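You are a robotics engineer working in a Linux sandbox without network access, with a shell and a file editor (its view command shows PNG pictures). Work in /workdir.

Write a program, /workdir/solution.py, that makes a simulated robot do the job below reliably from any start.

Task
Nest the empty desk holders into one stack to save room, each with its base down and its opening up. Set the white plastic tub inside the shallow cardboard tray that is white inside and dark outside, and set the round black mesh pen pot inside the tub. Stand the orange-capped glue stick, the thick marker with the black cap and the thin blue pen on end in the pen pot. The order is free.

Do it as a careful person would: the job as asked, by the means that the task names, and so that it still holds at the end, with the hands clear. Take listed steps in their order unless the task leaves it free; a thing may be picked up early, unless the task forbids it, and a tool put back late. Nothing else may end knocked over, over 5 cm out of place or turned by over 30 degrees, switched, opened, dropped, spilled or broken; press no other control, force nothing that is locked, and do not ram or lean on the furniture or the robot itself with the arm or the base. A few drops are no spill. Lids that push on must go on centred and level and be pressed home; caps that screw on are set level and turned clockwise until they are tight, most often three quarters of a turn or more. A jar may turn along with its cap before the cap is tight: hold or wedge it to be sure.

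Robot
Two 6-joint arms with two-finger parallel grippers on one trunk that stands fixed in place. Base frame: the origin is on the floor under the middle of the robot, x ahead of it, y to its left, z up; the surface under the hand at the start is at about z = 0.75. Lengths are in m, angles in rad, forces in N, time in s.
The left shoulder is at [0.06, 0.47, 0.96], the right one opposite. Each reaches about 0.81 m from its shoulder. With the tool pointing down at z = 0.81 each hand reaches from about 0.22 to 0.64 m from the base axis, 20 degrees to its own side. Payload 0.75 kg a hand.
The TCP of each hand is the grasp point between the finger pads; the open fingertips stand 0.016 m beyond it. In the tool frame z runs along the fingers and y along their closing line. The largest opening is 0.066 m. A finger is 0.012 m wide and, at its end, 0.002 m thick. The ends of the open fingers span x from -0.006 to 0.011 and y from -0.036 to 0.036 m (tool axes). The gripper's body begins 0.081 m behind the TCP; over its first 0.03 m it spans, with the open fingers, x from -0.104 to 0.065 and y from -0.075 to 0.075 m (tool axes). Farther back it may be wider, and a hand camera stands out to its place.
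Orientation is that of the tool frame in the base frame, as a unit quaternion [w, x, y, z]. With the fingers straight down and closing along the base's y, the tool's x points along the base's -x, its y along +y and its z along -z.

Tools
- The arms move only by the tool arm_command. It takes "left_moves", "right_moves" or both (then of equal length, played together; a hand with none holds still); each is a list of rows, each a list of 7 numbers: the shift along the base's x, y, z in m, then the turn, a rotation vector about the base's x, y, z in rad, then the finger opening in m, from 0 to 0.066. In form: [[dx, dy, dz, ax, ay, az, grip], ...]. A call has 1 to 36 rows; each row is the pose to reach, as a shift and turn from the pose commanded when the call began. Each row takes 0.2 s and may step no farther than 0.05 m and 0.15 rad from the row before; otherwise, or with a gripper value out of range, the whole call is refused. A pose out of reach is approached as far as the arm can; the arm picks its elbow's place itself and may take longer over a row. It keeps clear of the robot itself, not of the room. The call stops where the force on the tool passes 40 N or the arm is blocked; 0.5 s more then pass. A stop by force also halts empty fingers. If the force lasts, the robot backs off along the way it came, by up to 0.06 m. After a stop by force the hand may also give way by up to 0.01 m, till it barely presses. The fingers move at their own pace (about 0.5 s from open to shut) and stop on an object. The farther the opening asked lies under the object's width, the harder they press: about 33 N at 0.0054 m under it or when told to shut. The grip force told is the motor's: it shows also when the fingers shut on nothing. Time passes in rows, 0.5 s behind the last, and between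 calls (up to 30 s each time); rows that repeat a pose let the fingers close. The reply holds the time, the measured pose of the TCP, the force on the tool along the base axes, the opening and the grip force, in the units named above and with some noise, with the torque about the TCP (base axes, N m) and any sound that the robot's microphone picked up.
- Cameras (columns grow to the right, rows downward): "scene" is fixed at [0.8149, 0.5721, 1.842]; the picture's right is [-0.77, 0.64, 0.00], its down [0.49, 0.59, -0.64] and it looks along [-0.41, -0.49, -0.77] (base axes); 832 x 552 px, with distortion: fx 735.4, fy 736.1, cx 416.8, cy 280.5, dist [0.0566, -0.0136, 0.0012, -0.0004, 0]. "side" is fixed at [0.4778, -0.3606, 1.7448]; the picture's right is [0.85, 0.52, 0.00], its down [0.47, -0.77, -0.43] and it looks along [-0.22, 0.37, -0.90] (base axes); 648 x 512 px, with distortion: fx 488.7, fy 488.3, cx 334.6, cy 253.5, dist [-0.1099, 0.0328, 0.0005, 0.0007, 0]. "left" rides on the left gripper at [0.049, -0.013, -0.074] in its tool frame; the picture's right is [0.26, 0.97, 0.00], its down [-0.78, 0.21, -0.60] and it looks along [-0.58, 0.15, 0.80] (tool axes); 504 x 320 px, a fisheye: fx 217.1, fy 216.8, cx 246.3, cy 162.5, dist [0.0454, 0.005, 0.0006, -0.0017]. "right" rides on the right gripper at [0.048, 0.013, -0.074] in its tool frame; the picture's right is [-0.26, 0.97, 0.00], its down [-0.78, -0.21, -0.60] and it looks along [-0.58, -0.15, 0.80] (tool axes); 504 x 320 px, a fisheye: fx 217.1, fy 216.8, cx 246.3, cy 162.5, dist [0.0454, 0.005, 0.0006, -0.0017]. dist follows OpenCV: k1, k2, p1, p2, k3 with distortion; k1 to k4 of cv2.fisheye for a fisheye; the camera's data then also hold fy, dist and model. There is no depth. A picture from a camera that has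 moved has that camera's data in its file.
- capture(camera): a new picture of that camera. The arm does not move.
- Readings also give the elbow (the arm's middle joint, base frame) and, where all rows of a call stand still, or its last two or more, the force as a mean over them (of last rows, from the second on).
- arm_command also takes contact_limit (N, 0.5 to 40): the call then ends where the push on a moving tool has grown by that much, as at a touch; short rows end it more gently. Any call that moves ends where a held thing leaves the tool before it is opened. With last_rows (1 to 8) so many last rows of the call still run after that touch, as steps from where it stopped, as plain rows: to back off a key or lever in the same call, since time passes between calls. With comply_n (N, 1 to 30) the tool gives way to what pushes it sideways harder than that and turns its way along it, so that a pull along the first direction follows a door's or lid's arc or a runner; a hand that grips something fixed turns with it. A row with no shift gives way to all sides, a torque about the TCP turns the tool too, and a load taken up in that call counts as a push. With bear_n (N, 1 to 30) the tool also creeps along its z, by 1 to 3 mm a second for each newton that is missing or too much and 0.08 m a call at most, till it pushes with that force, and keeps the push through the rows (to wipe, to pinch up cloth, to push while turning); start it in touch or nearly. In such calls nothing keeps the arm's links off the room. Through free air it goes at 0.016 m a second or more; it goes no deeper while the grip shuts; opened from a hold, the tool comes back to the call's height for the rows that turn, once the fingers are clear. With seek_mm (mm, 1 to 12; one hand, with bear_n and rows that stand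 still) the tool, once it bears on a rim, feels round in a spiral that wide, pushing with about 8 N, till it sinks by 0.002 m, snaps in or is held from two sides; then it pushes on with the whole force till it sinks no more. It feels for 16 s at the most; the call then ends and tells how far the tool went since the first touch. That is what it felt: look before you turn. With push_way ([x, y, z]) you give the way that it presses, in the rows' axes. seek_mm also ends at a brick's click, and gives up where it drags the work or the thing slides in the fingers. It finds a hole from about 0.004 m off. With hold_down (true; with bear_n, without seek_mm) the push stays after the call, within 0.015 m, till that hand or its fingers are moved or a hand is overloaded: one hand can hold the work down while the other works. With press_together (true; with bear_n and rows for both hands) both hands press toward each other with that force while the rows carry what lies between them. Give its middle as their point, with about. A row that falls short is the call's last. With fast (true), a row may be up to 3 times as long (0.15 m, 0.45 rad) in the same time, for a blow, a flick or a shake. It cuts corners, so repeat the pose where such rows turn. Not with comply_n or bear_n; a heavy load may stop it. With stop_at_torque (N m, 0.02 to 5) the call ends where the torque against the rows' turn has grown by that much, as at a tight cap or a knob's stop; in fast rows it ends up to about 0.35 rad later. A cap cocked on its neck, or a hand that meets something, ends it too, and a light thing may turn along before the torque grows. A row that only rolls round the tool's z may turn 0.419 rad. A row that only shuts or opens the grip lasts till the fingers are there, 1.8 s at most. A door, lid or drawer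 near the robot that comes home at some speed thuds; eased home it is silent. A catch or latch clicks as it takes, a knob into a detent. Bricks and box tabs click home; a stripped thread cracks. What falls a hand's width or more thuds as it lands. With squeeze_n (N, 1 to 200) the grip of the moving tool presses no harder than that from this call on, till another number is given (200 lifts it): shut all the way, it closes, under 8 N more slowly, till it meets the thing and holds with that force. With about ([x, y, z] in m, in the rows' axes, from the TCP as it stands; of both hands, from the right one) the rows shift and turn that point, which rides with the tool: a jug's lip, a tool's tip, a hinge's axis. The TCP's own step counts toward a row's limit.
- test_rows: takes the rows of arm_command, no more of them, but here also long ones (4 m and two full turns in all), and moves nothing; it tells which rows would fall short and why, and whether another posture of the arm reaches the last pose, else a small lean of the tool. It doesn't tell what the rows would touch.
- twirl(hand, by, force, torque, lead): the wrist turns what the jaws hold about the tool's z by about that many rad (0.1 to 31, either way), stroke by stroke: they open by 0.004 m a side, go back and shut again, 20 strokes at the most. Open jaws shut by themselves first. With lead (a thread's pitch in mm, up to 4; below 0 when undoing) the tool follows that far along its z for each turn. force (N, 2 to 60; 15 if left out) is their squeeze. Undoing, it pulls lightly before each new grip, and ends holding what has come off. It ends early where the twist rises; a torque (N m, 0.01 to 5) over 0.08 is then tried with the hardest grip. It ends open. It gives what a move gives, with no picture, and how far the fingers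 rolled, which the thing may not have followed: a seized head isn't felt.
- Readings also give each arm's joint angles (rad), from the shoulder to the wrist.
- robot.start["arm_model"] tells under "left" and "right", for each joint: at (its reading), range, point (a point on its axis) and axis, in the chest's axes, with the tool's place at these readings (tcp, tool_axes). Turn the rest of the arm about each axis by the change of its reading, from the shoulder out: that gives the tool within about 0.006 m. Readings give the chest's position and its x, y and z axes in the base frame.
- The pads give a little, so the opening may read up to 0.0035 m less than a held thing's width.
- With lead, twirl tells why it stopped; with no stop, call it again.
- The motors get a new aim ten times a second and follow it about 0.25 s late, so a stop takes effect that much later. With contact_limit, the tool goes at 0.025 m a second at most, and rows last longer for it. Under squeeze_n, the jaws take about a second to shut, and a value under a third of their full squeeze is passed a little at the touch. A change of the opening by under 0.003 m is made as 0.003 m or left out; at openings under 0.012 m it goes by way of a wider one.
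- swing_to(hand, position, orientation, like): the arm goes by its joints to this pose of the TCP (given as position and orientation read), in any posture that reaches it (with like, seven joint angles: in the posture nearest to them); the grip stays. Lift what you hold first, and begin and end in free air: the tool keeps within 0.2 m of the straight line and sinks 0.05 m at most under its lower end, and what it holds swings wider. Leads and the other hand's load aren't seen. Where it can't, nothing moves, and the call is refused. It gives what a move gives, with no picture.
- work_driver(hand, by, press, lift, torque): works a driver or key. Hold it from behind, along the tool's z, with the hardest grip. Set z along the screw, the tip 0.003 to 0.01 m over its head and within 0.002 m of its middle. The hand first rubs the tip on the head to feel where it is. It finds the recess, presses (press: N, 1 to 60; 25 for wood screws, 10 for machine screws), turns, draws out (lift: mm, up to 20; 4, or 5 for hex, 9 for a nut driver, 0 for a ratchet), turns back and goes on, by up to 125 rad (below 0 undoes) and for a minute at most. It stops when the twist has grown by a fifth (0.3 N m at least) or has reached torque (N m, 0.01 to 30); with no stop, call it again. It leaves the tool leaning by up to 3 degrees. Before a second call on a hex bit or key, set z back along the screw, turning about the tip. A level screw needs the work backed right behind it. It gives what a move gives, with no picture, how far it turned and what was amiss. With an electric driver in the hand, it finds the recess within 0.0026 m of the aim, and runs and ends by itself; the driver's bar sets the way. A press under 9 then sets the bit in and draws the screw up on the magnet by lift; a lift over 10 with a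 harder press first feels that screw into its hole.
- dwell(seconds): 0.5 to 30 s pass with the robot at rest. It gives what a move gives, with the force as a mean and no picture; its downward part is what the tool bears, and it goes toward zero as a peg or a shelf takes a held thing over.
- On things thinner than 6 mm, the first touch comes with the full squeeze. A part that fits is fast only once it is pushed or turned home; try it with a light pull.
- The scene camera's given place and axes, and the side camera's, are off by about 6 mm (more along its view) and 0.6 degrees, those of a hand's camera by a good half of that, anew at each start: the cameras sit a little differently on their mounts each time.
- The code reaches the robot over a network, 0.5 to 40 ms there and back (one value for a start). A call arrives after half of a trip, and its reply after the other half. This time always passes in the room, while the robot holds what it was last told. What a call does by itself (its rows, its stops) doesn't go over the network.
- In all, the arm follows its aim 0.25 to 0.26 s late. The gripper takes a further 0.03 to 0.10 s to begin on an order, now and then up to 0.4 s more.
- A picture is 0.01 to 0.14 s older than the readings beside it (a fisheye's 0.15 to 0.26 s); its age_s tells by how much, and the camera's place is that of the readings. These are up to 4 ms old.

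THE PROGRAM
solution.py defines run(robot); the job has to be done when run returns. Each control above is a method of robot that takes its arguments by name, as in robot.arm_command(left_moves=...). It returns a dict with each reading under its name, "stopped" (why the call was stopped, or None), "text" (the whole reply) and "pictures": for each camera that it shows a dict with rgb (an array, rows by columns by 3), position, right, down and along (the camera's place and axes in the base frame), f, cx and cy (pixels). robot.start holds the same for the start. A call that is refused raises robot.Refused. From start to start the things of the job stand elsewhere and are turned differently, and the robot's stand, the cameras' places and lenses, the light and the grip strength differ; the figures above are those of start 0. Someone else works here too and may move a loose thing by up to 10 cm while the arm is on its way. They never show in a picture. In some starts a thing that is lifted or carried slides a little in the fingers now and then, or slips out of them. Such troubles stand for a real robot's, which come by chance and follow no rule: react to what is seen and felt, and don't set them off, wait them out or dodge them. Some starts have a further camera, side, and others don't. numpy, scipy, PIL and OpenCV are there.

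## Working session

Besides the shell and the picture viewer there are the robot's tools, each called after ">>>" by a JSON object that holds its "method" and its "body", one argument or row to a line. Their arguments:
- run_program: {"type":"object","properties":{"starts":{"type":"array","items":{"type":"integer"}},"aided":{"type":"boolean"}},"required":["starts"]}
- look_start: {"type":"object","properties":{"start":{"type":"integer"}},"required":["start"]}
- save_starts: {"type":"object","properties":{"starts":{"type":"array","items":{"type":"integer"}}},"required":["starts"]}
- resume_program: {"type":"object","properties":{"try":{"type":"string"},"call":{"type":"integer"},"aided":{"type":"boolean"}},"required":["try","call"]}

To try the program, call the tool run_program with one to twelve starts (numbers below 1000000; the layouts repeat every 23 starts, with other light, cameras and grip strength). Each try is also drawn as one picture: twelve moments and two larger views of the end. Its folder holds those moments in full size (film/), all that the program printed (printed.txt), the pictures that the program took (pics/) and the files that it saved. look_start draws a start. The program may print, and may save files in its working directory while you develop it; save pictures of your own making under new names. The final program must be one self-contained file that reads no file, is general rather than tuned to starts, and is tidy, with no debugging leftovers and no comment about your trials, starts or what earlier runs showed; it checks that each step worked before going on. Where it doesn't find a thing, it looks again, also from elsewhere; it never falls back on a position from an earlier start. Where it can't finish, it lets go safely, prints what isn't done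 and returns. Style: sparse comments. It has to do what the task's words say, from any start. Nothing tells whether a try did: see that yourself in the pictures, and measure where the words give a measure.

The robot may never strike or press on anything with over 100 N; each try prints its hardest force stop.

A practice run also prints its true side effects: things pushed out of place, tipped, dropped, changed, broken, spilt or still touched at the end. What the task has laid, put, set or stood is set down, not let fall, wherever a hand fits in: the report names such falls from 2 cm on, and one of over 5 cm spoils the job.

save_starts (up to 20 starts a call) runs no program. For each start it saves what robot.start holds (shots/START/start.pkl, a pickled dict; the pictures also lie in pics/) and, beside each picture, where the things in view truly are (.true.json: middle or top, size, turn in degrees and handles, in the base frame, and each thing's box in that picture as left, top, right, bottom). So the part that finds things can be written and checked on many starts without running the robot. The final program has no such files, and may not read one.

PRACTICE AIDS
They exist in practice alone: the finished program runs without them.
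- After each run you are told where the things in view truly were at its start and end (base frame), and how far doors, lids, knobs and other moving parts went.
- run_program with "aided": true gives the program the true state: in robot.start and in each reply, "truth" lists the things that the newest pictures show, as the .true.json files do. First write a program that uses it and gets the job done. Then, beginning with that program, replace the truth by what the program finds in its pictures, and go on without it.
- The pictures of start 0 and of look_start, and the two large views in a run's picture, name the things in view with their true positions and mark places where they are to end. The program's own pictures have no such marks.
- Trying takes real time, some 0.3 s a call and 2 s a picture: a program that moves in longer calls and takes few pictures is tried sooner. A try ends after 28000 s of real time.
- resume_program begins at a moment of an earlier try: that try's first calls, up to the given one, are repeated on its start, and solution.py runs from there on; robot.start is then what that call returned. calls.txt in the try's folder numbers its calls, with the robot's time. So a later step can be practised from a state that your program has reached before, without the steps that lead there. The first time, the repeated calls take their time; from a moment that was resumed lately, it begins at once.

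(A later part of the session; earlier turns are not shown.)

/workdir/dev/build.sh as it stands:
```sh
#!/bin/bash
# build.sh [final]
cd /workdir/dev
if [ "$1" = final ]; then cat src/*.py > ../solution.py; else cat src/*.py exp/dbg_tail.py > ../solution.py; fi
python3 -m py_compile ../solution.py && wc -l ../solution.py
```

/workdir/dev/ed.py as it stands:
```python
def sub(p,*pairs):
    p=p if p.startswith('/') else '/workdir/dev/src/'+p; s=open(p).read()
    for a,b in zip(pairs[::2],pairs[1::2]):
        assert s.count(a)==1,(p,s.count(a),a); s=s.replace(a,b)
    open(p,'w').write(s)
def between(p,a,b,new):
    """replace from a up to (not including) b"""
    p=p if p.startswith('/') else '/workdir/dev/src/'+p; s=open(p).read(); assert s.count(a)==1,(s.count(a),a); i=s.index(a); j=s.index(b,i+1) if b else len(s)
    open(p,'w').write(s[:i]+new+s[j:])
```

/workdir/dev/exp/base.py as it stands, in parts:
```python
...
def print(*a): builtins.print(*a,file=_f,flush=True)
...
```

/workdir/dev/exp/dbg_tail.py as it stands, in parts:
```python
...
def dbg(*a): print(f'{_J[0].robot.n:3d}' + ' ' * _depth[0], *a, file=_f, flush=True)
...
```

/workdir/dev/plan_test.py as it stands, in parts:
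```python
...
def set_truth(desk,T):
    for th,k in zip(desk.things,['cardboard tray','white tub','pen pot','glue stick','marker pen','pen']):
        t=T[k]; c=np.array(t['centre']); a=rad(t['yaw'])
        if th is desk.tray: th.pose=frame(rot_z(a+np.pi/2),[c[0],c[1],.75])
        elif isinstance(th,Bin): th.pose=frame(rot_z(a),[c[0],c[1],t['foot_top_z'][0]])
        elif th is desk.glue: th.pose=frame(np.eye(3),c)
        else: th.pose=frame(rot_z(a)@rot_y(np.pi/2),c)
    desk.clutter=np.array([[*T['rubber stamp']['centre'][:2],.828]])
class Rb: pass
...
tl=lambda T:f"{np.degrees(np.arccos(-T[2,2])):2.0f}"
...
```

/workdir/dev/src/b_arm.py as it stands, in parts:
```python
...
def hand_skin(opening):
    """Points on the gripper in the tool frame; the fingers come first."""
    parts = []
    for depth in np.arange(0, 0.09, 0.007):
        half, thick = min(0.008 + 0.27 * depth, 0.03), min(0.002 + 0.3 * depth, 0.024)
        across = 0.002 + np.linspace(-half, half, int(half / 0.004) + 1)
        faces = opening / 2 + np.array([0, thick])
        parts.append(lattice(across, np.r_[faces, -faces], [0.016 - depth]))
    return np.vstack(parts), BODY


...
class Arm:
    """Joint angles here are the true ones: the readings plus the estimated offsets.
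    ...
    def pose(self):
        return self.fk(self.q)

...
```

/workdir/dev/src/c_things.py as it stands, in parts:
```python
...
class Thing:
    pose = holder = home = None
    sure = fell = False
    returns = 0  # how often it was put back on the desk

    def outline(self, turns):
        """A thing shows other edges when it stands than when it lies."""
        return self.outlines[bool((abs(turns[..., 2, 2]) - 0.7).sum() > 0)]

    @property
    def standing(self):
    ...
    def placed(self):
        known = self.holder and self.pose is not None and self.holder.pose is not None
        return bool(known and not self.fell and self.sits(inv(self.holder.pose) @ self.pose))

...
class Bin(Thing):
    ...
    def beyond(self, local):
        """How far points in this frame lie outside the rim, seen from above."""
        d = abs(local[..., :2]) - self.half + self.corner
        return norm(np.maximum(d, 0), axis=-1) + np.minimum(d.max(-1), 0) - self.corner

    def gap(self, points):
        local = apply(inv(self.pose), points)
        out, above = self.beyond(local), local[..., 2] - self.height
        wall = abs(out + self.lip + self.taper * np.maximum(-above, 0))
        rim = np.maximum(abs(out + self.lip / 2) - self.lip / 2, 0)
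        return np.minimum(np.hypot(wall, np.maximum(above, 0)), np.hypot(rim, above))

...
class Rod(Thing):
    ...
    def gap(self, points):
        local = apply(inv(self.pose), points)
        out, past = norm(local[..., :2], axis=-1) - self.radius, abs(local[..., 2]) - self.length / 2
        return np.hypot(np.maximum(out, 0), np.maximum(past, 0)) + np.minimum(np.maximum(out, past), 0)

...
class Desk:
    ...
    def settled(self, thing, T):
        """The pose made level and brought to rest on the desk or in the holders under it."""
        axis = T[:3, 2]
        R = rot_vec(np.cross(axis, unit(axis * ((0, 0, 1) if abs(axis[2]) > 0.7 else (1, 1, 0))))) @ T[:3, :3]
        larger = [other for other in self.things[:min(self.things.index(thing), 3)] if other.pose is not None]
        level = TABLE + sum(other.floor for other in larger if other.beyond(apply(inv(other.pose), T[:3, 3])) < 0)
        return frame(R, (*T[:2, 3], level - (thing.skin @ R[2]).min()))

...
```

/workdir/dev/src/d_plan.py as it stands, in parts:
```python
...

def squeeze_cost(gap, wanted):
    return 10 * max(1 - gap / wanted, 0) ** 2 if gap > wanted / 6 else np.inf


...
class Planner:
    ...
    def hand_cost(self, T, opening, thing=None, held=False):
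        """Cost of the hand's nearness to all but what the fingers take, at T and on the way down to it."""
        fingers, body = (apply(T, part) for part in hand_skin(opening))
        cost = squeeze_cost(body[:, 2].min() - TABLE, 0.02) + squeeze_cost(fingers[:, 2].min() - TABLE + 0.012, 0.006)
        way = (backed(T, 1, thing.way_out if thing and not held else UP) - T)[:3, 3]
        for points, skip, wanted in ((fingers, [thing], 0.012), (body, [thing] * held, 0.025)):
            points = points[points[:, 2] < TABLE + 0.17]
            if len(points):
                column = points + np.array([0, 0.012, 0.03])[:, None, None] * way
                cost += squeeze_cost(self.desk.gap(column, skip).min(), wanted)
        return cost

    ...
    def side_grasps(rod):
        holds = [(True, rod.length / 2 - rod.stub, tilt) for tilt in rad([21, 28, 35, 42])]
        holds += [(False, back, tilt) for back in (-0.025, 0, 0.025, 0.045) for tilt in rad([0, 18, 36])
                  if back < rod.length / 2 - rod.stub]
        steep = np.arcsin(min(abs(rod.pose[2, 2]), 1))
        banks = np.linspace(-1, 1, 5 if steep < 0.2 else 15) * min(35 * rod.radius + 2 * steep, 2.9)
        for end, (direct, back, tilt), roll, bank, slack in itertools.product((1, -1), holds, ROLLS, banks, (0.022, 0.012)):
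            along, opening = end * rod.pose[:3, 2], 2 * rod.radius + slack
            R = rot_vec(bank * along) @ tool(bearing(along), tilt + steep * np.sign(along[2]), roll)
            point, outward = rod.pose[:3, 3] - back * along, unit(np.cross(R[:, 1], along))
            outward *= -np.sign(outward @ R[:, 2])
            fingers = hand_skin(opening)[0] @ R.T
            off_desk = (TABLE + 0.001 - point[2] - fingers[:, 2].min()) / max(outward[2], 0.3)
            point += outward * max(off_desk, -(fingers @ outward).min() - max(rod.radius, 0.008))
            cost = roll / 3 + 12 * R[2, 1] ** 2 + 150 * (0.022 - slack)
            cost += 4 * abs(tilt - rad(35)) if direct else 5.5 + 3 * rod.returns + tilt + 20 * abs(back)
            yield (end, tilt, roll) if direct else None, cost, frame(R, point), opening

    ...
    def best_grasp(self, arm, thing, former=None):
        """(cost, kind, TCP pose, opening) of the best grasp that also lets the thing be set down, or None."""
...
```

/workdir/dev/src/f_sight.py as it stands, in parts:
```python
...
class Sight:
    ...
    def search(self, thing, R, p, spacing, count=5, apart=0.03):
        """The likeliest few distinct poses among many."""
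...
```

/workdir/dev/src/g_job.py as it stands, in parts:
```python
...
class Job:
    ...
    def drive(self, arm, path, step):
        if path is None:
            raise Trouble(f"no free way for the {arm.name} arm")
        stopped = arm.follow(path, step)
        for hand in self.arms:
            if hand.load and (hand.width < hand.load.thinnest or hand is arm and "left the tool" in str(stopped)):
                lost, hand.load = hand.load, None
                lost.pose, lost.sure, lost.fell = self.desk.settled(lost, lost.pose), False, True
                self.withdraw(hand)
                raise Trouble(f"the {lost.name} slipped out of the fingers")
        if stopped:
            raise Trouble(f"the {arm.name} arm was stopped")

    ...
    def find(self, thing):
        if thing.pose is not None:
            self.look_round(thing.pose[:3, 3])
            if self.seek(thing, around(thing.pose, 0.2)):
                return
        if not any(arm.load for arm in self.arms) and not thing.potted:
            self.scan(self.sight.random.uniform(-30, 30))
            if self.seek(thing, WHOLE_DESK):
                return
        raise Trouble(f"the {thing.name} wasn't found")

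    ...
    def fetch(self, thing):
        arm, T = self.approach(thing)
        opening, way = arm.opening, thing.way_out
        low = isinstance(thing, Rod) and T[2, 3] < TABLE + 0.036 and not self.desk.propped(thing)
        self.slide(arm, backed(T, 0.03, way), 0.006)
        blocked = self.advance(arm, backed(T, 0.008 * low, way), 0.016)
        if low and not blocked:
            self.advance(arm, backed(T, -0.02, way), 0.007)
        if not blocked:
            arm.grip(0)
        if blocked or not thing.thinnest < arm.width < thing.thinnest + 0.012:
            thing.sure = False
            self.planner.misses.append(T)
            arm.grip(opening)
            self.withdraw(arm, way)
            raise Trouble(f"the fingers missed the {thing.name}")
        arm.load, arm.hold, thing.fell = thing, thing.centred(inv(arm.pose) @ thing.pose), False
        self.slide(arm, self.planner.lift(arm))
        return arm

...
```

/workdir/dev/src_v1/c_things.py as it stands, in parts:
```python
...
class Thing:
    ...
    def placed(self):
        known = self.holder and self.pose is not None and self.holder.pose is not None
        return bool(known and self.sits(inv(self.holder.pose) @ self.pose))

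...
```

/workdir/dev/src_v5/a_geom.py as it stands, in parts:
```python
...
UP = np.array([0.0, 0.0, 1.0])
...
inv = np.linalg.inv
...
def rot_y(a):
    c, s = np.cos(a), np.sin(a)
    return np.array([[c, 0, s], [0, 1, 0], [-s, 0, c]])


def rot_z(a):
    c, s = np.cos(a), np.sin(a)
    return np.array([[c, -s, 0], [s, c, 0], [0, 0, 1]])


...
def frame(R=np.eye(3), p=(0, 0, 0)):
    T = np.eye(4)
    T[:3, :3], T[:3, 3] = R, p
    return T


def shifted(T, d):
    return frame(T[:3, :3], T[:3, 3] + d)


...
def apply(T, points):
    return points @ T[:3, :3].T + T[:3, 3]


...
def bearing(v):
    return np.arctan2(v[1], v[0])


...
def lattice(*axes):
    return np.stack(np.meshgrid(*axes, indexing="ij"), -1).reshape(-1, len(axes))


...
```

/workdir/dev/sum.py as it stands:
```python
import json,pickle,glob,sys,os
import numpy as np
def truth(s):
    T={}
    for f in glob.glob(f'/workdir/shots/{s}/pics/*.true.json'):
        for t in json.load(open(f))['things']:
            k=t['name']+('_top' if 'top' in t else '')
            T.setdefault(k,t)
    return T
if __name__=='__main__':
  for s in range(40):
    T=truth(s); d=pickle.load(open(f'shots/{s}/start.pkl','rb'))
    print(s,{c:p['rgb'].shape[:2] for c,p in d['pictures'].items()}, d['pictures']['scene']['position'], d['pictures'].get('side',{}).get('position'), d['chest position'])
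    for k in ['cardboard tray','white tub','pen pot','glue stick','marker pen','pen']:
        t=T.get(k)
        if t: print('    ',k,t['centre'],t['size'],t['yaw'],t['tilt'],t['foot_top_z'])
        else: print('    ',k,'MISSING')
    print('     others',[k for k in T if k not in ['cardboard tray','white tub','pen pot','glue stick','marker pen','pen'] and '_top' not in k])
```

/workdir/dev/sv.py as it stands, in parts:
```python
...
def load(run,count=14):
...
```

```bash
cd /workdir; cat dev/src/f_sight.py; cat dev/exp/dbg_tail.py; cat dev/mkresume.py
```

```text
ARM_DOUBT = np.r_[rad([1, 1.2, 1, 2, 2, 2, 0.35, 0.35, 0.35]), [0.003] * 3]
VIEW_DOUBT = np.r_[rad([0.25] * 3), [0.0012] * 3]


def spread(T, degrees, millimetres, about=None):
    """Columns are the likely errors of pose T: turns about and shifts along the base's axes or a frame's."""
    about = frame(p=T[:3, 3]) if about is None else about
    return twists(about[:3, :3], about[:3, 3] - T[:3, 3]) * np.r_[rad(degrees), np.array(millimetres) / 1000]


def changed(T, changes):
    return Rotation.from_rotvec(changes[:, :3]).as_matrix() @ T[:3, :3], T[:3, 3] + changes[:, 3:]


def resting_poses(thing, lying, area):
    """Turns and places that cover an area of the desk, with their spacing."""
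    low, high = np.array(area)
    if lying:
        along, across, turns = 0.014, min(0.8 * thing.radius, 0.007), np.arange(0, 360, min(1300 * thing.radius, 12))
    elif thing.round:
        along, across, turns = *[0.006 if isinstance(thing, Rod) else 0.003] * 2, [0]
    else:
        along, across, turns = 0.02, 0.02, np.arange(0, 180, 9)
    height = thing.radius if lying else thing.length / 2 if isinstance(thing, Rod) else 0
    size = norm(high - low) / 2
    grid = lattice(np.arange(-size, size, along), np.arange(-size, size, across), [0])
    R, p = [], []
    for turn in rad(turns):
        points = grid @ rot_z(turn).T + (*(low + high) / 2, TABLE + height + 0.002)
        p.append(points[((points[:, :2] > low) & (points[:, :2] < high)).all(1)])
        R.append(np.broadcast_to(rot_z(turn) @ rot_y(lying * np.pi / 2), (len(p[-1]), 3, 3)))
    return np.concatenate(R), np.concatenate(p), across


class Sight:
    """One running estimate of both arms' errors and of where the things are."""

    def __init__(self, desk, arms):
        self.desk, self.arms = desk, arms
        for arm in arms:
            arm.offset, arm.mount = np.zeros(6), np.eye(4)
        for thing in desk.things:
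            thing.pose, thing.sure = None, False
        self.slots = {arm: slice(12 * k, 12 * k + 12) for k, arm in enumerate(arms)}
        self.slots.update({thing: slice(24 + 6 * k, 30 + 6 * k) for k, thing in enumerate(desk.things)})
        self.posterior = np.diag(np.r_[ARM_DOUBT, ARM_DOUBT, np.ones(36)] ** 2)
        self.random = np.random.default_rng(0)
        self.begin([])

    def begin(self, views):
        """Takes up new pictures; what the earlier ones told becomes the prior."""
        self.views, self.seen, self.prior = views, [], self.posterior.copy()
        self.drift = np.zeros(len(self.prior) + 6 * len(views))

    def assume(self, thing, T, doubt):
        """Replaces what was known of a thing's pose."""
        thing.pose, slot = T, self.slots[thing]
        for cov in (self.prior, self.posterior):
            cov[slot, :] = cov[:, slot] = 0
            cov[slot, slot] = doubt @ doubt.T
        self.drift[slot] = 0

    def polish(self, thing, T, doubt, views=None):
        """(score, pose) of the best pose within about this doubt of T."""
        best, total = None, np.zeros(6)
        for scale in (1, 0.6, 0.35, 0.2, 0.1):
            draws = total + self.random.normal(size=(160, 6)) * scale
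            draws[0] = total
            R, p = changed(T, draws @ doubt.T)
            blur = 0.5 * scale * norm(doubt[3:], axis=0).max()
            scores = sum(np.maximum(view.score(thing.outline(T), R, p, blur), 0) for view in views or self.views)
            k = (scores - 0.004 * (draws ** 2).sum(1)).argmax()
            best, total = (scores[k], frame(R[k], p[k])), draws[k]
        return best

    def search(self, thing, R, p, spacing, count=5, apart=0.03):
        """The likeliest few distinct poses among many."""
        for pieces, keep in ((thing.outline(R)[1::4], 3000), (thing.outline(R), 300)):
            scores = np.zeros(len(p))
            for view in self.views:
                near = np.flatnonzero(view.sample(view.project(p))[:, 3] > (0.5 if isinstance(thing, Rod) else -1))
                scores[near] += np.maximum(view.score(pieces, R[near], p[near], 0.8 * spacing), 0) ** 2
            order = np.argsort(-scores)[:keep]
            R, p = R[order], p[order]
        found = []
        for T in map(frame, R, p):
            if len(found) < count and all(norm(T[:3, 3] - F[:3, 3]) > apart or abs(T - F).max() > 0.5 for F in found):
                found.append(T)
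        return found

    def fit(self, things, reaches, hints=None):
        """Adjusts arms and things to the outlines in the pictures; hints say where a view shows a thing."""
        size, count, bins = len(self.drift), len(self.prior), self.desk.bins()
        prior = np.diag(np.r_[np.zeros(count), np.tile(VIEW_DOUBT, len(self.views)) ** -2.0])
        prior[:count, :count] = inv(self.prior)
        for reach in reaches:
            pairs = hints or {(view, thing): thing.pose for view in self.views for thing in things}
            matches = [(view, thing, *view.match(thing, T, reach, bins)[:3]) for (view, thing), T in pairs.items()]
            for _ in range(3):
                H, b = prior.copy(), -prior @ self.drift
                for view, thing, points, planes, weights in matches:
                    if weights.sum() < 0.12:
                        continue
                    points, planes = apply(thing.pose, points), planes @ view.pose[:3, :3].T
                    rays = points - view.pose[:3, 3]
                    pull = planes * view.focal[0] / norm(rays, axis=1, keepdims=True)
                    errors, A = (pull * rays).sum(1), np.c_[np.cross(points, pull), pull]
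                    tolerance = (8 if hints else 0.8) + 0.3 * reach * norm(pull, axis=1)
                    weights = weights * (4 if thing is self.desk.tray else 12) / (1 + (errors / tolerance) ** 2)
                    B, own = np.zeros((6, size)), count + 6 * self.views.index(view)
                    B[:, self.slots[thing]] = twists(np.eye(3), thing.pose[:3, 3])
                    B[:, own:own + 6] = -twists(view.pose[:3, :3], view.pose[:3, 3])
                    B[:, self.slots[view.arm]] = np.c_[-view.arm.hinges(view.read + view.arm.offset), B[:, own:own + 6]]
                    H += B.T @ (A.T * weights @ A) @ B
                    b -= B.T @ (A.T @ (weights * errors))
                self.shift(np.linalg.solve(H, b))
            hints = None
        self.posterior = inv(H)[:count, :count]

    def shift(self, step):
        self.drift += step
        for arm in self.arms:
            change = step[self.slots[arm]]
            arm.offset = arm.offset + change[:6]
            arm.mount = arm.mount @ nudged(np.eye(4), change[6:])
        for thing in self.desk.things:
            if thing.pose is not None:
                thing.pose = nudged(thing.pose, step[self.slots[thing]])
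        for view, change in zip(self.views, step[len(self.prior):].reshape(-1, 6)):
            view.slack = view.slack @ nudged(np.eye(4), change)
            view.place()

    def support(self, thing):
        """How much of the outline is found where it should be and how much is in view, summed over the views."""
        matches = [view.match(thing, thing.pose, 0.001, self.desk.bins()) for view in self.views]
        return sum(match[2].sum() for match in matches), sum(match[3] for match in matches)

    def evidence(self, thing):
        found, visible = self.support(thing)
        return found - (0.25 if thing.potted else 0.4) * visible - 0.06

    def confirm(self, thing, options, handicap=0.0, margin=0.0):
        """Fits each (pose, doubt) on trial and adopts the best, if the pictures bear it out; early ones are favoured."""
        others, reaches = [other for other in self.seen if other is not thing], (0.005, 0.0025, 0.001)
        pose, prior, posterior, drift = thing.pose, self.prior.copy(), self.posterior.copy(), self.drift.copy()
        best = margin, None
        for rank, option in enumerate(options):
            self.assume(thing, *option)
            self.fit(others + [thing], reaches)
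            merit = self.evidence(thing) * (1 if rank else 1.15) - min(rank, 2) * handicap
            best = max(best, (merit, option), key=lambda trial: trial[0])
            self.shift(drift - self.drift)
            thing.pose, self.prior, self.posterior = pose, prior.copy(), posterior.copy()
        if best[1]:
            self.assume(thing, *best[1])
            self.seen = others + [thing]
            self.fit(self.seen, reaches)
        thing.sure = bool(best[1])
        return thing.sure

    def anchor(self, areas):
        """Finds big things while the arms' errors are still unknown, and learns these errors from them."""
        hints = {}
        for thing, area in areas.items():
            options, (R, p, spacing) = [], resting_poses(thing, False, area)
            for other in self.desk.bins():
                beside = other.beyond(apply(inv(other.pose), p)) > 0
                R, p = R[beside], p[beside]
            for T in self.search(thing, R, p, spacing, count=8, apart=0.04):
                seen = {view: self.polish(thing, T, spread(T, (1.5, 1.5, 3), (15, 15, 6)), [view]) for view in self.views}
                options.append((sum(score ** 2 for score, _ in seen.values()), T, seen))
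            _, T, seen = max(options, key=lambda option: option[0])
            self.assume(thing, shifted(T, -0.002 * UP), spread(T, (0.7, 0.7, 30), (50, 50, 1)))
            hints.update({(view, thing): pose for view, (score, pose) in seen.items() if score > 0.25})
        self.fit(list(areas), (0.004, 0.008, 0.004, 0.002), hints)
        self.seen = list(areas)

    def resting(self, thing, area, postures, guess=None):
        """Likely (pose, doubt) of a thing that rests in an area, lying or not as the postures say."""
        guesses = [] if guess is None else [guess]
        poses = [T for lying in postures for T in self.search(thing, *resting_poses(thing, lying, area))]
        scored = []
        for T in (self.desk.settled(thing, T) for T in guesses + poses):
            turn = 0 if thing.round and abs(T[2, 2]) > 0.7 else 4
            scored.append(self.polish(thing, T, spread(T, (0, 0, turn), (5, 5, 0) if thing.round else (9, 9, 0))))
        scored.sort(key=lambda option: -option[0])
        poses = guesses + [T for score, T in scored[:3] if score > scored[0][0] / 2]
        return [(T, spread(T, (0.7, 0.7, 5), (10, 10, 1))) for T in (self.desk.settled(thing, T) for T in poses)]

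    def toppled(self, thing, area):
        """Likely (pose, doubt) of a fallen thing that lies on or against the wall of a holder."""
        relief, spacing = self.desk.relief(thing), 0.007 if thing.round else 0.02
        grid, skin = lattice(*[np.arange(low, high, spacing) for low, high in zip(*area)]), thing.skin
        turns = Rotation.random(700, 0)
        if not thing.round:
            turns = Rotation.from_rotvec(0.2 * turns.as_rotvec()) * Rotation.from_matrix(thing.pose[:3, :3])
        R, p = [], []
        for turn in turns.as_matrix():
            points = (skin @ turn.T)[::len(skin) // 50]
            cells = np.int32((grid[:, None] + points[:, :2]) / CELL + 400)
            heights = (relief[cells[..., 0], cells[..., 1]] - points[:, 2]).max(1)
            raised = heights + points[:, 2].min() - TABLE
            p.append(np.c_[grid, heights][(raised > 0.001) & (raised < 0.06)])
            R.append(np.broadcast_to(turn, (len(p[-1]), 3, 3)))
        found = self.search(thing, np.concatenate(R), np.concatenate(p), spacing, count=6)
        scored = [self.polish(thing, T, spread(T, (6, 6, 6), [1000 * spacing] * 3)) for T in found]
        return [(T, spread(T, (4, 4, 4), (6, 6, 6))) for _, T in sorted(scored, key=lambda option: -option[0])[:2]]

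    def righted(self, pot, T):
        """The outline of a tipped pot fits either way round; its base is the darker end."""
        ends, votes = apply(T, np.array([pot.loop(z, 0.015, 0.008)[0] for z in (0, pot.height)])), 0
        for view in self.views:
            colours, end_on = view.sample(view.project(ends)), unit(ends.mean((0, 1)) - view.pose[:3, 3]) @ T[:3, 2]
            base, mouth = np.log(colours[..., :3].mean((1, 2)) + 5)
            votes += (mouth - base) * colours[..., 3].mean(1).min() ** 2 * end_on ** 4
        return T if votes >= 0 or T[2, 2] > 0.95 else T @ frame(rot_y(np.pi), pot.height * UP)

    def leaning(self, rod):
        """Likely (pose, doubt) of a stick that stands in the pot."""
        pot, count = rod.holder, 30000
        feet, tops = (np.minimum(1.3 * np.sqrt(self.random.random((count, 1))), 1) * (pot.radius - pot.lip - rod.radius)
                      * unit(self.random.normal(size=(count, 3)) * (1, 1, 0)) for _ in range(2))
        axes = unit(tops - feet + (pot.height - pot.floor) * UP)
        R = Rotation.from_rotvec(unit(np.cross(UP, axes)) * np.arccos(axes[:, 2:])).as_matrix()
        p = pot.pose[:3, 3] + feet + pot.floor * UP + axes * rod.length / 2
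        poses = [rod.pose] * rod.placed
        for turn in [0, np.pi] if not poses else [np.pi * (rod.pose[2, 2] < 0)]:
            found = self.search(rod, R @ rot_y(turn), p, 0.003, count=4, apart=0.009)
            poses += [self.polish(rod, T, spread(T, (2, 2, 0), (2, 2, 1)))[1] for T in found]
        return [(T, spread(T, (3, 3, 1), (3, 3, 1.5))) for T in poses]

    def glimpse(self, rod):
        """Whether the stick's colour shows in the pot from two sides; mesh and neighbours may hide its outline."""
        points = apply(rod.holder.pose, lattice(*[np.linspace(-0.028, 0.028, 15)] * 2, np.linspace(0.01, 0.095, 20)))
        colours = np.stack([view.sample(view.project(points)) for view in self.views])
        hues = colours[..., :3] @ rod.hue / (colours[..., :3].mean(-1) + 12)
        shown = (hues - np.median(hues, 1, keepdims=True) > 0.33) & (colours[..., 3] > 0.99)
        return (shown.sum(0) >= 2).sum() >= 3

    def gripped(self, arm):
        """Likely (pose, doubt) of a load, which may have turned or slid between the pads."""
        thing, rod = arm.load, isinstance(arm.load, Rod)
        near = spread(thing.pose, (1.5, 7, 1.5) if rod else (5, 6, 2), (5, 1, 5), arm.pose)
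        wide = spread(thing.pose, (2, 18, 2) if rod else (7, 12, 2), (8 if thing.round else 35, 1, 8), arm.pose)
        found = self.search(thing, *changed(thing.pose, self.random.normal(size=(6000, 6)) @ wide.T), 0.004, count=1)
        return [(T, near) for T in (thing.pose, self.polish(thing, thing.pose, near)[1],
                                    self.polish(thing, found[0], near / 2)[1])]

    def clutter(self, area, step=0.003):
        """Rows of x, y, top of tall things, found where the pictures agree with each other above the desk."""
        heights = TABLE + np.arange(0, 0.125, 0.008)
        axes = [np.arange(low, high, step) for low, high in zip(*area)]
        cells = np.float32(np.roll(np.stack(np.meshgrid(heights, *axes, indexing="ij"), -1), -1, -1))
        views = [view for view in self.views if view.arm.side * np.mean(area, 0)[1] > 0]
        pixels = [np.float32(view.project(cells)) for view in views]
        for view, thing in itertools.product(views, self.desk.bins()):
            view.cover(apply(thing.pose, thing.skin * (1.06, 1.1, 1.05)))
        agreement, sights = np.zeros(cells.shape[:3]), np.zeros((len(views), *cells.shape[:3]), bool)
        for k, layer in enumerate(cells):
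            details = []
            for view, uv, seen in zip(views, pixels, sights):
                colours, eye = view.sample(uv[k]), view.pose[:3, 3]
                seen[k] = (colours[..., 3] > 0.99) & (norm(layer[..., :2] - eye[:2], axis=-1) < 1.1 * (eye[2] - TABLE))
                mask, tone = np.float32(seen[k]), np.log(colours[..., :3] + 15)
                mean = blurred(tone * mask[..., None], 3) / (blurred(mask, 3)[..., None] + 1e-6)
                details.append(soft(5 * (tone - mean)) * mask[..., None])
            count, own = sights[:, k].sum(0), np.square(details).sum((0, 3))
            shared = np.square(np.sum(details, 0)).sum(-1) - own
            agreement[k] = blurred(shared, 1.6) / blurred(own * np.maximum(count - 1, 0) + 0.04 * count ** 2 + 1.5, 1.6)
        wins = np.zeros(agreement.shape)
        for view, uv, seen in zip(views, pixels, sights):
            best, at = np.zeros(view.image.shape[:2]), tuple(np.int32(uv[seen] + 0.5).T[::-1])
            np.maximum.at(best, at, agreement[seen])
            wins[seen] += agreement[seen] > cv2.dilate(best, np.ones((3, 3)))[at] - 0.06
        agreement *= wins >= np.maximum(0.7 * sights.sum(0), 3)
        tops = np.take_along_axis(cells, agreement.argmax(0)[None, ..., None], 0)[0]
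        self.desk.clutter = np.zeros((0, 3))
        tall = (agreement.max(0) > 0.45) & (tops[..., 2] > TABLE + 0.044) & (self.desk.gap(tops) > 0.02)
        count, labels = cv2.connectedComponents(cv2.morphologyEx(np.uint8(tall), cv2.MORPH_OPEN, np.ones((3, 3))))
        blobs = [labels == k for k in range(1, count) if agreement[:, labels == k].max() > 0.75]
        self.desk.clutter = np.array([np.median(tops[blob], 0) + 0.01 * UP for blob in blobs]).reshape(-1, 3)


# ---------------- development wrapper ----------------
import pickle, time, traceback, functools, os
_f = open(os.environ.get('DBG', 'dbg.txt'), 'w'); _depth = [0]; _J = [None]
np.set_printoptions(precision=1, suppress=True, linewidth=200)
NAMES = ['cardboard tray', 'white tub', 'pen pot', 'glue stick', 'marker pen', 'pen']
def dbg(*a): print(f'{_J[0].robot.n:3d}' + ' ' * _depth[0], *a, file=_f, flush=True)
class Rec:
    def __init__(s, robot):
        s.r = robot; s.start = robot.start; s.Refused = robot.Refused; s.all = [('start', {}, robot.start)]; s.last = dict(robot.start); s.truth = {}; s.n = 0; s.upd(robot.start)
    def upd(s, r):
        for t in r.get('truth', []) or []:
            if 'top' not in t: s.truth[t['name']] = dict(t, n=s.n)
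    def __getattr__(s, name):
        def call(**kw):
            r = getattr(s.r, name)(**kw); s.last.update(r); s.n += 1; s.all.append((name, kw, dict(s.last, pictures=r.get('pictures', {}), truth=r.get('truth')))); s.upd(r)
            if r.get('stopped') and ('contact_limit' not in kw or 'left the' in r['stopped']): dbg('STOP', r['stopped'][:150])
            return r
        return call
    def save(s):
        if 'DBG' not in os.environ: pickle.dump(s.all, open('log.pkl', 'wb'))
def _mid(th, T): return apply(T, UP * th.height / 2) if isinstance(th, Bin) else T[:3, 3]
def _st(th):
    J = _J[0]
    if th.pose is None: return f'{th.name}: None'
    t = J.robot.truth.get(NAMES[J.desk.things.index(th)]); f, v = J.sight.support(th); c = _mid(th, th.pose)
    s = f'{th.name} @{(c*1e3).round().astype(int)} lean {np.degrees(np.arccos(abs(th.pose[2,2]))):.0f} sup {f:.2f}/{v:.2f}'
    if t: s += f" err {((c-t['centre'])*1e3).round().astype(int)} tilt {t.get('tilt')}" + ('' if J.robot.n - t['n'] < 2 else f" (old {t['n']})")
    return s
def _desc(T): return f"{(T[:3,3]*1e3).round().astype(int)} h{np.degrees(bearing(T[:3,2])):.0f} t{np.degrees(np.arccos(-T[2,2])):.0f} {'camlow' if T[2,0]<0 else 'camhi'}"
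def _wrap(cls, name, post=None, pre=None):
    if not hasattr(cls, name): return
    f = getattr(cls, name)
    def g(self, *a, **k):
        if pre: dbg(name, pre(self, *a, **k))
        _depth[0] += 1; t0 = time.time()
        try: r = f(self, *a, **k)
        except Exception as e:
            if not getattr(e, 'told', 0): dbg('TROUBLE', name, e if isinstance(e, Trouble) else traceback.format_exc()); e.told = 1
            raise
        finally: _depth[0] -= 1
        if post: dbg(name, post(self, r, *a, **k), f'({time.time()-t0:.0f}s)' if time.time() - t0 > 2.5 and cls is not Job else '')
        return r
    setattr(cls, name, g)
def _mv(J, r, arm, T, *a, **k): return f"{arm.name[0]} {_desc(T)} e{((arm.pose-T)[:3,3]*1e3).round().astype(int)} {np.degrees(norm(turn_between(T,arm.pose))):.1f}d w{arm.width*1e3:.1f}" + (' TOUCH' if r else '') + (f' lag{_lag}' if r is not None else '')
_wrap(Job, 'go', _mv); _wrap(Job, 'advance', _mv)
_sl = Job.slide; _wrap(Job, 'slide', _mv); _sv = Job.slide; _adv = Job.advance; _lag = []
def _quiet(J, arm, T, *a): _sl(J, arm, T, *a); _lag.append(round((arm.pose - T)[2, 3] * 1e3))
def _advance(J, arm, T, stride):
    Job.slide = _quiet; _lag.clear()
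    try: return _adv(J, arm, T, stride)
    finally: Job.slide = _sv
Job.advance = _advance
_wrap(Job, 'survey', lambda J, r, *a: '\n      '.join([''] + [_st(t) for t in J.desk.things] + [f"clutter {(J.desk.clutter*1e3).round().astype(int).tolist()} stamp {J.robot.truth.get('rubber stamp',{}).get('centre')}"]))
_wrap(Job, 'track', lambda J, r, th, *a, **k: f'{r} {_st(th)}')
_wrap(Job, 'find', lambda J, r, th, *a, **k: _st(th), lambda J, th, *a, **k: th.name)
_wrap(Job, 'fetch', None, lambda J, th: f'=== {th.name}')
_wrap(Job, 'review', None, lambda J, th: '===')
_wrap(Job, 'seek', lambda J, r, th, *a, **k: f'{r} {_st(th)}')
_wrap(Job, 'inspect', lambda J, r, arm, *a, **k: f'{arm.load.sure} {_st(arm.load)} hold {(_mid(arm.load,arm.hold)*1e3).round().astype(int)} {arm.hold[:3,2].round(2).tolist()}')
_wrap(Job, 'put_back', None, lambda J, a: '==='); _wrap(Job, 'place'); _wrap(Job, 'proceed'); _wrap(Job, 'deliver')
_wrap(Planner, 'best_grasp', lambda P, r, *a, **k: r and f'{r[0]:.1f} {_desc(r[2])}')
_snaps = []; _pic = Job.picture; _begin = Sight.begin
def _picture(J, arm):
    v = _pic(J, arm); v.n = J.robot.n; return v
def _snap(S, views):
    if views and hasattr(views[0], 'n'):
        th = S.desk.things
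        _snaps.append(dict(shots=[v.n for v in views], post=S.posterior.copy(), things=[(t.pose, t.sure) for t in th], clutter=S.desk.clutter,
                           arms=[(a.offset, a.mount, a.load and th.index(a.load), a.hold, a.opening) for a in S.arms]))
    _begin(S, views)
Job.picture = _picture; Sight.begin = _snap
def run(robot):
    robot = Rec(robot); _J[0] = Job(robot)
    try: _J[0].run()
    except Exception:
        print(traceback.format_exc()[-400:]); dbg(traceback.format_exc())
    finally:
        robot.save(); pickle.dump(_snaps, open(os.environ.get('SNAP', 'snaps.pkl'), 'wb'))
"""mkresume.py RUN n [fallen thing index ...]: dev build that starts from the state of RUN at the first pictures after call n."""
import sys,pickle,base64,os
run,n=sys.argv[1],int(sys.argv[2]); S=pickle.load(open(f'/workdir/runs/{run}/snaps.pkl','rb')); s=next(s for s in S if min(s['shots'])>n)
os.system('/workdir/dev/build.sh')
open('/workdir/solution.py','a').write(f'''
import base64
def _restore(J):
    s = pickle.loads(base64.b64decode({base64.b64encode(pickle.dumps(s))!r}))
    for t, (T, u) in zip(J.desk.things, s['things']): t.pose, t.sure = T, u
    for a, (o, m, l, h, op) in zip(J.arms, s['arms']): a.offset, a.mount, a.hold, a.opening, a.load = o, m, h, op, l and J.desk.things[l]
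    for k in {[int(k) for k in sys.argv[3:]]}: J.desk.things[k].fell = True
    J.desk.clutter = s['clutter']; J.desk.tub.home = J.desk.tub.pose; J.sight.posterior = s['post'].copy(); J.sight.begin([])
Job.survey = _restore
''')
```

```bash
cd /workdir/dev; cp -r src src_v6; cat > /tmp/e1.py <<'EOF'
import sys; sys.path.insert(0,'/workdir/dev')
from ed import *
sub('c_things.py','    sure = fell = False','    sure = slipped = False',
 'known and not self.fell and self.sits','known and self.sits')
sub('g_job.py','lost.pose, lost.sure, lost.fell =','lost.pose, lost.sure, lost.slipped =',
 'arm.load, arm.hold, thing.fell =','arm.load, arm.hold, thing.slipped =',
 'for arm in self.arms) and not thing.potted:','for arm in self.arms) and (thing.slipped or not thing.potted):')
sub('b_arm.py','''    """Points on the gripper in the tool frame; the fingers come first."""
    parts = []
''','''    """Points in the tool frame: on the fingers and between their tips, and on the gripper's body."""
    parts = [lattice([0.002], np.linspace(-opening / 2, opening / 2, 17), [0.012])]
''')
EOF
python3 /tmp/e1.py; sed -i 's/\.fell = True/.slipped = True/' mkresume.py; ./build.sh; cat plan_test.py | head -40; grep -n "TROUBLE\|===\|STOP" ../runs/021_start119/dbg.txt | head -40
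```

```text
1596 ../solution.py
import sys,time,pickle,os
src=''.join(open(f'/workdir/dev/src/{f}.py').read() for f in ('a_geom','b_arm','c_things','d_plan')); exec(src)
from sum import truth
def set_truth(desk,T):
    for th,k in zip(desk.things,['cardboard tray','white tub','pen pot','glue stick','marker pen','pen']):
        t=T[k]; c=np.array(t['centre']); a=rad(t['yaw'])
        if th is desk.tray: th.pose=frame(rot_z(a+np.pi/2),[c[0],c[1],.75])
        elif isinstance(th,Bin): th.pose=frame(rot_z(a),[c[0],c[1],t['foot_top_z'][0]])
        elif th is desk.glue: th.pose=frame(np.eye(3),c)
        else: th.pose=frame(rot_z(a)@rot_y(np.pi/2),c)
    desk.clutter=np.array([[*T['rubber stamp']['centre'][:2],.828]])
class Rb: pass
MOVE=float(os.environ.get('MOVE',0)); rng=np.random.default_rng(int(os.environ.get('SEED',0)))
tl=lambda T:f"{np.degrees(np.arccos(-T[2,2])):2.0f}"
if __name__=='__main__':
  for s in (map(int,sys.argv[1:]) if len(sys.argv)>1 else range(23)):
    T=truth(s)
    if 'cardboard tray' not in T: T=dict(truth(s+23 if s+23<40 else s),**T)
    if 'cardboard tray' not in T: continue
    r=Rb(); r.start=pickle.load(open(f'/workdir/shots/{s}/start.pkl','rb'))
    desk=Desk(); set_truth(desk,T); arms=Arm(r,'left'),Arm(r,'right'); arms[0].other,arms[1].other=arms[::-1]; P=Planner(desk,arms); out=[]
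    for th in desk.things[1:]:
        for _ in range(50*(MOVE>0)):
            M=shifted(th.pose,MOVE*flat(rng.uniform(0,7)))
            if desk.gap(apply(M,th.skin),[th]).min()>.008 and desk.tray.beyond(apply(inv(desk.tray.pose),M[:3,3]))>0: th.pose=M; break
        txt=''
        for _ in range(3):
            near=P.nearest_arm(th.pose[:3,3]); O=[]
            for arm in(near,near.other):
                g=None if O and O[0][0]<4 else P.best_grasp(arm,th)
                if g: O.append((g[0]+(arm is not near),arm,*g[2:]))
            if not O: txt+=f'NO {th.name} {th.pose[:2,3].round(2)}'; th.pose=None if isinstance(th,Rod) else th.pose; break
            c,arm,G,op=min(O,key=lambda o:o[0]); hold=inv(G)@th.pose; b=P.best_seat(arm,th,hold)
            txt+=f"{arm.name[0]}{c:.1f} t{tl(G)} h{P.hand_cost(G,op,th):.0f}"
            if b: th.pose=b[1]@hold; break
            th.pose=P.best_seat(arm,th,hold,aside=True)[1]@hold; th.returns+=1; txt+=f' >{(th.pose[:2,3]*100).round().astype(int)} '
        out.append(txt)
    print(f'{s:2d}',*out,sep='|',flush=True)
12:  9   fetch === marker
23: 22     STOP stopped in row 6 (left hand): the held thing left the tool; the commanded pose is now the measured one
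24: 23     TROUBLE slide the marker slipped out of the fingers
35: 31   fetch === marker
59: 69    review ===
70: 78   fetch === blue pen
83: 91   put_back ===
95:108   fetch === blue pen
108:121   put_back ===
120:138   fetch === blue pen
134:153     STOP stopped in row 12 (left hand): the held thing left the tool; the commanded pose is now the measured one
135:154     TROUBLE go the blue pen slipped out of the fingers
147:163   fetch === blue pen
172:204    review ===
```

```bash
cd /workdir/dev; (timeout 560 python3 plan_test.py > /tmp/pt_new.txt 2>&1 &) ; sed 's#/workdir/dev/src/#/workdir/dev/src_v6/#' plan_test.py > /workdir/dev/pt_old.py; timeout 560 python3 pt_old.py > /tmp/pt_old.txt 2>&1; sleep 15; wc -l /tmp/pt_new.txt /tmp/pt_old.txt; diff /tmp/pt_old.txt /tmp/pt_new.txt; rm pt_old.py; sed -n 70,135p ../runs/021_start119/dbg.txt | cut -c1-170
```

```text
  21 /tmp/pt_new.txt
  21 /tmp/pt_old.txt
  42 total
 78   fetch === blue pen
 78    best_grasp 6.0 [418 358 769] h-13 t5 camlow (3s)
 78    best_grasp None 
 79    go l [413 359 828] h-13 t5 camlow e[0 2 1] 0.4d w31.7 
 80    track True blue pen @[419 358 754] lean 90 sup 0.54/0.62 err [-3 -1 -1] tilt 0 
 80    best_grasp 6.1 [417 358 769] h-10 t5 camhi (3s)
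 81    slide l [414 359 806] h-10 t5 camhi e[-1 -1 -1] 0.4d w31.7 
 82    track True blue pen @[419 357 754] lean 90 sup 0.87/1.00 err [-3 -2 -1] tilt 0 
 82    best_grasp 6.1 [418 357 769] h-10 t5 camhi (3s)
 83    slide l [415 358 798] h-10 t5 camhi e[-2  0 -1] 0.7d w31.7 
 85    advance l [417 358 777] h-10 t5 camhi e[1 1 1] 0.2d w31.7 lag[2, 1] 
 89    advance l [420 357 749] h-10 t5 camhi e[ 0  1 20] 0.2d w31.7 TOUCH lag[1, 3, 8] 
 91    slide l [420 359 808] h-9 t5 camhi e[-1  1  0] 0.2d w8.5 
 91   put_back ===
 98    advance l [428 295 749] h28 t0 camlow e[ 2 -1 19] 0.8d w8.6 TOUCH lag[-2, 2, 1, 3, 9] 
100   find blue pen
101    go l [ 426  307 1041] h169 t0 camhi e[0 0 2] 0.4d w65.9 
103    go l [ 363  178 1003] h65 t30 camlow e[-1  0 -3] 0.7d w65.9 
105    go l [ 435  426 1003] h-85 t30 camlow e[ 1  0 -2] 0.5d w65.9 
107    go l [ 304  330 1003] h-10 t30 camlow e[1 1 1] 0.3d w65.9 
108     track True cardboard tray @[424  -2 773] lean 0 sup 0.71/0.71 err [-7  1  0] tilt 0 (old 104) 
108     track True white tub @[422   3 802] lean 0 sup 1.17/1.27 err [-8  3  0] tilt 0 
108     track True pen pot @[386   9 804] lean 0 sup 1.47/1.79 err [-4  4  0] tilt 0 
108    seek True blue pen @[429 293 755] lean 90 sup 3.55/4.00 err [-3 -2  0] tilt 0 
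108   find blue pen @[429 293 755] lean 90 sup 3.55/4.00 err [-3 -2  0] tilt 0 
108   fetch === blue pen
108    best_grasp 8.5 [429 293 767] h-25 t0 camlow 
108    best_grasp None 
109    go l [429 293 827] h-25 t0 camlow e[ 2 -1  0] 0.2d w32.0 
110    track True blue pen @[431 293 754] lean 90 sup 0.89/1.00 err [-1 -2 -1] tilt 0 
110    best_grasp 8.7 [431 293 767] h155 t0 camhi 
111    slide l [431 293 805] h155 t0 camhi e[-1  1  0] 0.3d w32.0 
112    track True blue pen @[431 293 754] lean 90 sup 0.84/1.00 err [-1 -2 -1] tilt 0 
112    best_grasp 8.5 [431 292 767] h155 t0 camhi 
113    slide l [431 292 797] h155 t0 camhi e[-1  0  1] 0.2d w32.0 
115    advance l [431 292 775] h155 t0 camhi e[ 1 -1  1] 0.4d w32.0 lag[1, 1] 
119    advance l [431 292 747] h155 t0 camhi e[ 2 -1 20] 0.6d w32.2 TOUCH lag[0, 2, 7] 
121    slide l [433 290 807] h-53 t1 camlow e[2 1 2] 0.5d w8.6 
121   put_back ===
128    advance l [432 296 748] h-31 t1 camlow e[ 2 -1 20] 0.8d w8.6 TOUCH lag[1, 1, 0, 2, 9] 
130   find blue pen
131    go l [ 434  311 1041] h138 t0 camhi e[-2  0 -4] 0.6d w65.8 
133    go l [ 303  263 1003] h20 t30 camlow e[ 3 -3  3] 0.3d w65.8 
135    go l [ 468  425 1003] h-100 t30 camlow e[-3  2 -4] 0.8d w65.8 
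137    go l [ 339  391 1003] h-40 t30 camlow e[2 0 2] 0.7d w65.8 
138     track True cardboard tray @[424  -2 773] lean 0 sup 1.43/1.46 err [-7  1  0] tilt 0 (old 134) 
138     track True white tub @[424   1 802] lean 0 sup 1.60/1.75 err [-6  1  0] tilt 0 
138     track True pen pot @[386  13 804] lean 0 sup 0.62/0.82 err [-4  8  0] tilt 0 
138    seek True blue pen @[430 296 755] lean 90 sup 3.41/4.00 err [-3 -2  0] tilt 0 
138   find blue pen @[430 296 755] lean 90 sup 3.41/4.00 err [-3 -2  0] tilt 0 
138   fetch === blue pen
138    best_grasp 9.7 [388 320 773] h-40 t36 camlow 
138    best_grasp None 
139    go l [392 329 832] h-40 t36 camlow e[0 0 1] 0.2d w31.8 
140    track True blue pen @[432 295 754] lean 90 sup 0.66/1.00 err [-1 -3 -1] tilt 0 
140    best_grasp 10.1 [390 318 773] h-40 t36 camlow 
141    slide l [393 325 810] h-40 t36 camlow e[-2  1 -3] 0.5d w31.8 
142    track True blue pen @[432 294 755] lean 90 sup 0.28/0.47 err [-1 -4  0] tilt 0 
142    best_grasp 10.4 [392 322 773] h-45 t36 camlow 
143    slide l [395 326 802] h-45 t36 camlow e[0 0 1] 0.0d w31.8 
145    advance l [393 323 781] h-45 t36 camlow e[0 0 0] 0.3d w31.8 lag[0, 0] 
149    advance l [391 319 753] h-45 t36 camlow e[ 3  2 19] 0.6d w31.8 TOUCH lag[0, 1, 5] 
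151    slide l [394 321 812] h-45 t37 camlow e[0 0 1] 0.2d w7.7 
152    go r [ 438  -86 1011] h101 t45 camlow e[ 1 -2 -2] 0.6d w65.8 
153     STOP stopped in row 12 (left hand): the held thing left the tool; the commanded pose is now the measured one
154     TROUBLE go the blue pen slipped out of the fingers
```

```bash
cd /workdir; python3 - <<'EOF'
import glob,re
n=0
for f in sorted(glob.glob('runs/*/dbg.txt')):
    L=open(f).read().split('\n'); n+=1
    for i,l in enumerate(L):
        if 'slipped out' in l:
            th=re.search(r'the (.*?) slipped',l.split('TROUBLE')[1]).group(1)
            nxt=next((m for m in L[i:] if f'find {th} @' in m),'-')
            print(f.split('/')[1], l.split()[0], l.split()[2], th, nxt.split('@')[-1][:26])
print(n)
EOF
```

```text
010_start70 61 slide pen pot [293 219 799] lean 0 sup 3
012_start78 143 go marker [518 220 758] lean 90 sup 
013_start70 224 go blue pen [414 202 755] lean 90 sup 
013_start75 74 go pen pot [355 112 792] lean 90 sup 
013_start78 146 go marker [556 200 758] lean 90 sup 
015_start88 152 slide marker [547 143 758] lean 90 sup 
017_start101 163 slide marker [590 190 759] lean 89 sup 
017_start105 231 go blue pen [410 365 755] lean 90 sup 
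017_start113 83 slide pen pot [254 261 799] lean 0 sup 2
017_start113 105 go pen pot [365 368 789] lean 90 sup 
020_start119 131 go glue stick [382   9 812] lean 24 sup 
020_start119 213 go pen pot [ 436 -189  799] lean 0 su
020_start120 210 slide blue pen [353 271 754] lean 90 sup 
020_start121 81 go pen pot [273 261 798] lean 0 sup 2
020_start122 226 go blue pen [513 190 755] lean 90 sup 
020_start125 78 slide pen pot [300 299 799] lean 0 sup 2
020_start125 96 slide pen pot [301 356 799] lean 0 sup 2
021_start119 23 slide marker [581 162 758] lean 90 sup 
021_start119 154 go blue pen [346 343 755] lean 90 sup 
83
```

```bash
cd /workdir/dev; cat > /tmp/intub.py <<'EOF'
import sys; sys.path.insert(0,'/workdir/dev'); sys.argv=sys.argv[:1]
import plan_test as pt; globals().update(vars(pt))
rng=np.random.default_rng(1)
for s in range(0,18):
    T=truth(s)
    if 'cardboard tray' not in T: continue
    r=Rb(); r.start=pickle.load(open(f'/workdir/shots/{s}/start.pkl','rb'))
    desk=Desk(); set_truth(desk,T); arms=Arm(r,'left'),Arm(r,'right'); arms[0].other,arms[1].other=arms[::-1]; P=Planner(desk,arms)
    desk.tub.pose=shifted(desk.tray.pose,.002*UP); desk.pot.pose=shifted(desk.tub.pose,np.array([-.03,0,.003]))
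    k=s%3; th=desk.rods[k]
    for j,o in enumerate(desk.rods[:k]): o.pose=frame(np.eye(3),desk.pot.pose[:3,3]+[(.012,-.015)[j],0,.004+o.length/2])
    while True:
        M=desk.settled(th,frame(rot_z(rng.uniform(0,7))@rot_y(np.pi/2),desk.tub.pose[:3,3]+rng.uniform(-.1,.1,3)))
        if desk.gap(apply(M,th.skin),[th]).min()>.002 and desk.pot.beyond(apply(inv(desk.pot.pose),M[:3,3]))>0 and desk.tub.beyond(apply(inv(desk.tub.pose),M[:3,3]))<-.02: break
    th.pose=M; out=[]
    for arm in arms:
        g=P.best_grasp(arm,th); out.append(g and f'{g[0]:.1f} {g[1] is not None} t{tl(g[2])}')
    loc=inv(desk.tub.pose)@M
    print(s,th.name,(loc[:2,3]*1e3).round(),round(np.degrees(bearing(loc[:3,2]))),out,flush=True)
EOF
timeout 500 python3 /tmp/intub.py
```

```text
0 glue stick [54. 11.] -138 [None, None]
1 marker [64. 51.] 101 [None, None]
2 blue pen [99. 31.] -1 [None, None]
3 glue stick [ 58. -23.] 13 [None, None]
4 marker [ 66. -41.] -82 [None, None]
5 blue pen [90. 49.] -93 [None, None]
6 glue stick [ 30. -19.] -131 [None, None]
7 marker [74. 30.] 5 [None, None]
8 blue pen [-101.   34.] -170 [None, None]
9 glue stick [36. -9.] -59 [None, None]
10 marker [-76. -41.] -85 [None, None]
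12 glue stick [ 30. -12.] -117 [None, None]
13 marker [ 31. -27.] 23 [None, None]
14 blue pen [95. 61.] 81 [None, None]
15 glue stick [63. 16.] 25 [None, None]
16 marker [48.  2.] -133 [None, None]
17 blue pen [ 24. -12.] -111 [None, None]
```

```bash
cd /workdir/dev; cat > /tmp/e2.py <<'EOF'
import sys; sys.path.insert(0,'/workdir/dev')
from ed import *
sub('d_plan.py','''def squeeze_cost(gap, wanted):
    return 10 * max(1 - gap / wanted, 0) ** 2 if gap > wanted / 6 else np.inf
''','''def squeeze_cost(gap, wanted, least=1 / 6):
    return 10 * max(1 - gap / wanted, 0) ** 2 if gap > least * wanted else np.inf
''','''        for points, skip, wanted in ((fingers, [thing], 0.012), (body, [thing] * held, 0.025)):
''','''        for points, skip, *wanted in ((fingers, [thing], 0.012), (body, [thing] * held, 0.025, -0.1 if thing and not held else 1 / 6)):
''','.min(), wanted)','.min(), *wanted)','5.5 + 3 * rod.returns','5.5 + 7 * rod.returns')
EOF
python3 /tmp/e2.py; sed -i 's/and desk.tub.beyond(apply(inv(desk.tub.pose),M\[:3,3\]))<-.02/and desk.tub.beyond(apply(inv(desk.tub.pose)@M,th.skin)).max()<-.021 and desk.pot.beyond(apply(inv(desk.pot.pose)@M,th.skin)).min()>0/' /tmp/intub.py; timeout 500 python3 /tmp/intub.py
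```

```text
0 glue stick [54. 11.] -138 [None, '18.6 False t18']
1 marker [ 5. 50.] -179 [None, None]
2 blue pen [ 48. -10.] -141 ['22.3 False t10', None]
3 glue stick [55.  0.] -105 [None, None]
4 marker [37. 26.] 157 [None, '29.2 False t18']
5 blue pen [47. -6.] -44 [None, None]
6 glue stick [30. -8.] -111 [None, None]
7 marker [38.  4.] -131 [None, '30.4 False t25']
8 blue pen [ 46. -10.] 136 [None, '31.4 False t18']
9 glue stick [61. 10.] -81 ['22.9 False t36', None]
10 marker [-43.  23.] 23 [None, None]
12 glue stick [57.  1.] 78 [None, '19.9 False t22']
13 marker [26. 46.] 174 [None, None]
14 blue pen [ 42. -13.] 40 [None, None]
15 glue stick [64. 17.] 154 [None, None]
16 marker [40.  5.] 48 [None, None]
17 blue pen [33. 27.] 161 [None, None]
```

```bash
cd /workdir/dev; cp src_v6/d_plan.py src/d_plan.py; sed -i 's/5.5 + 3 \* rod.returns/5.5 + 7 * rod.returns/' src/d_plan.py; ./build.sh
```

```text
1596 ../solution.py
```

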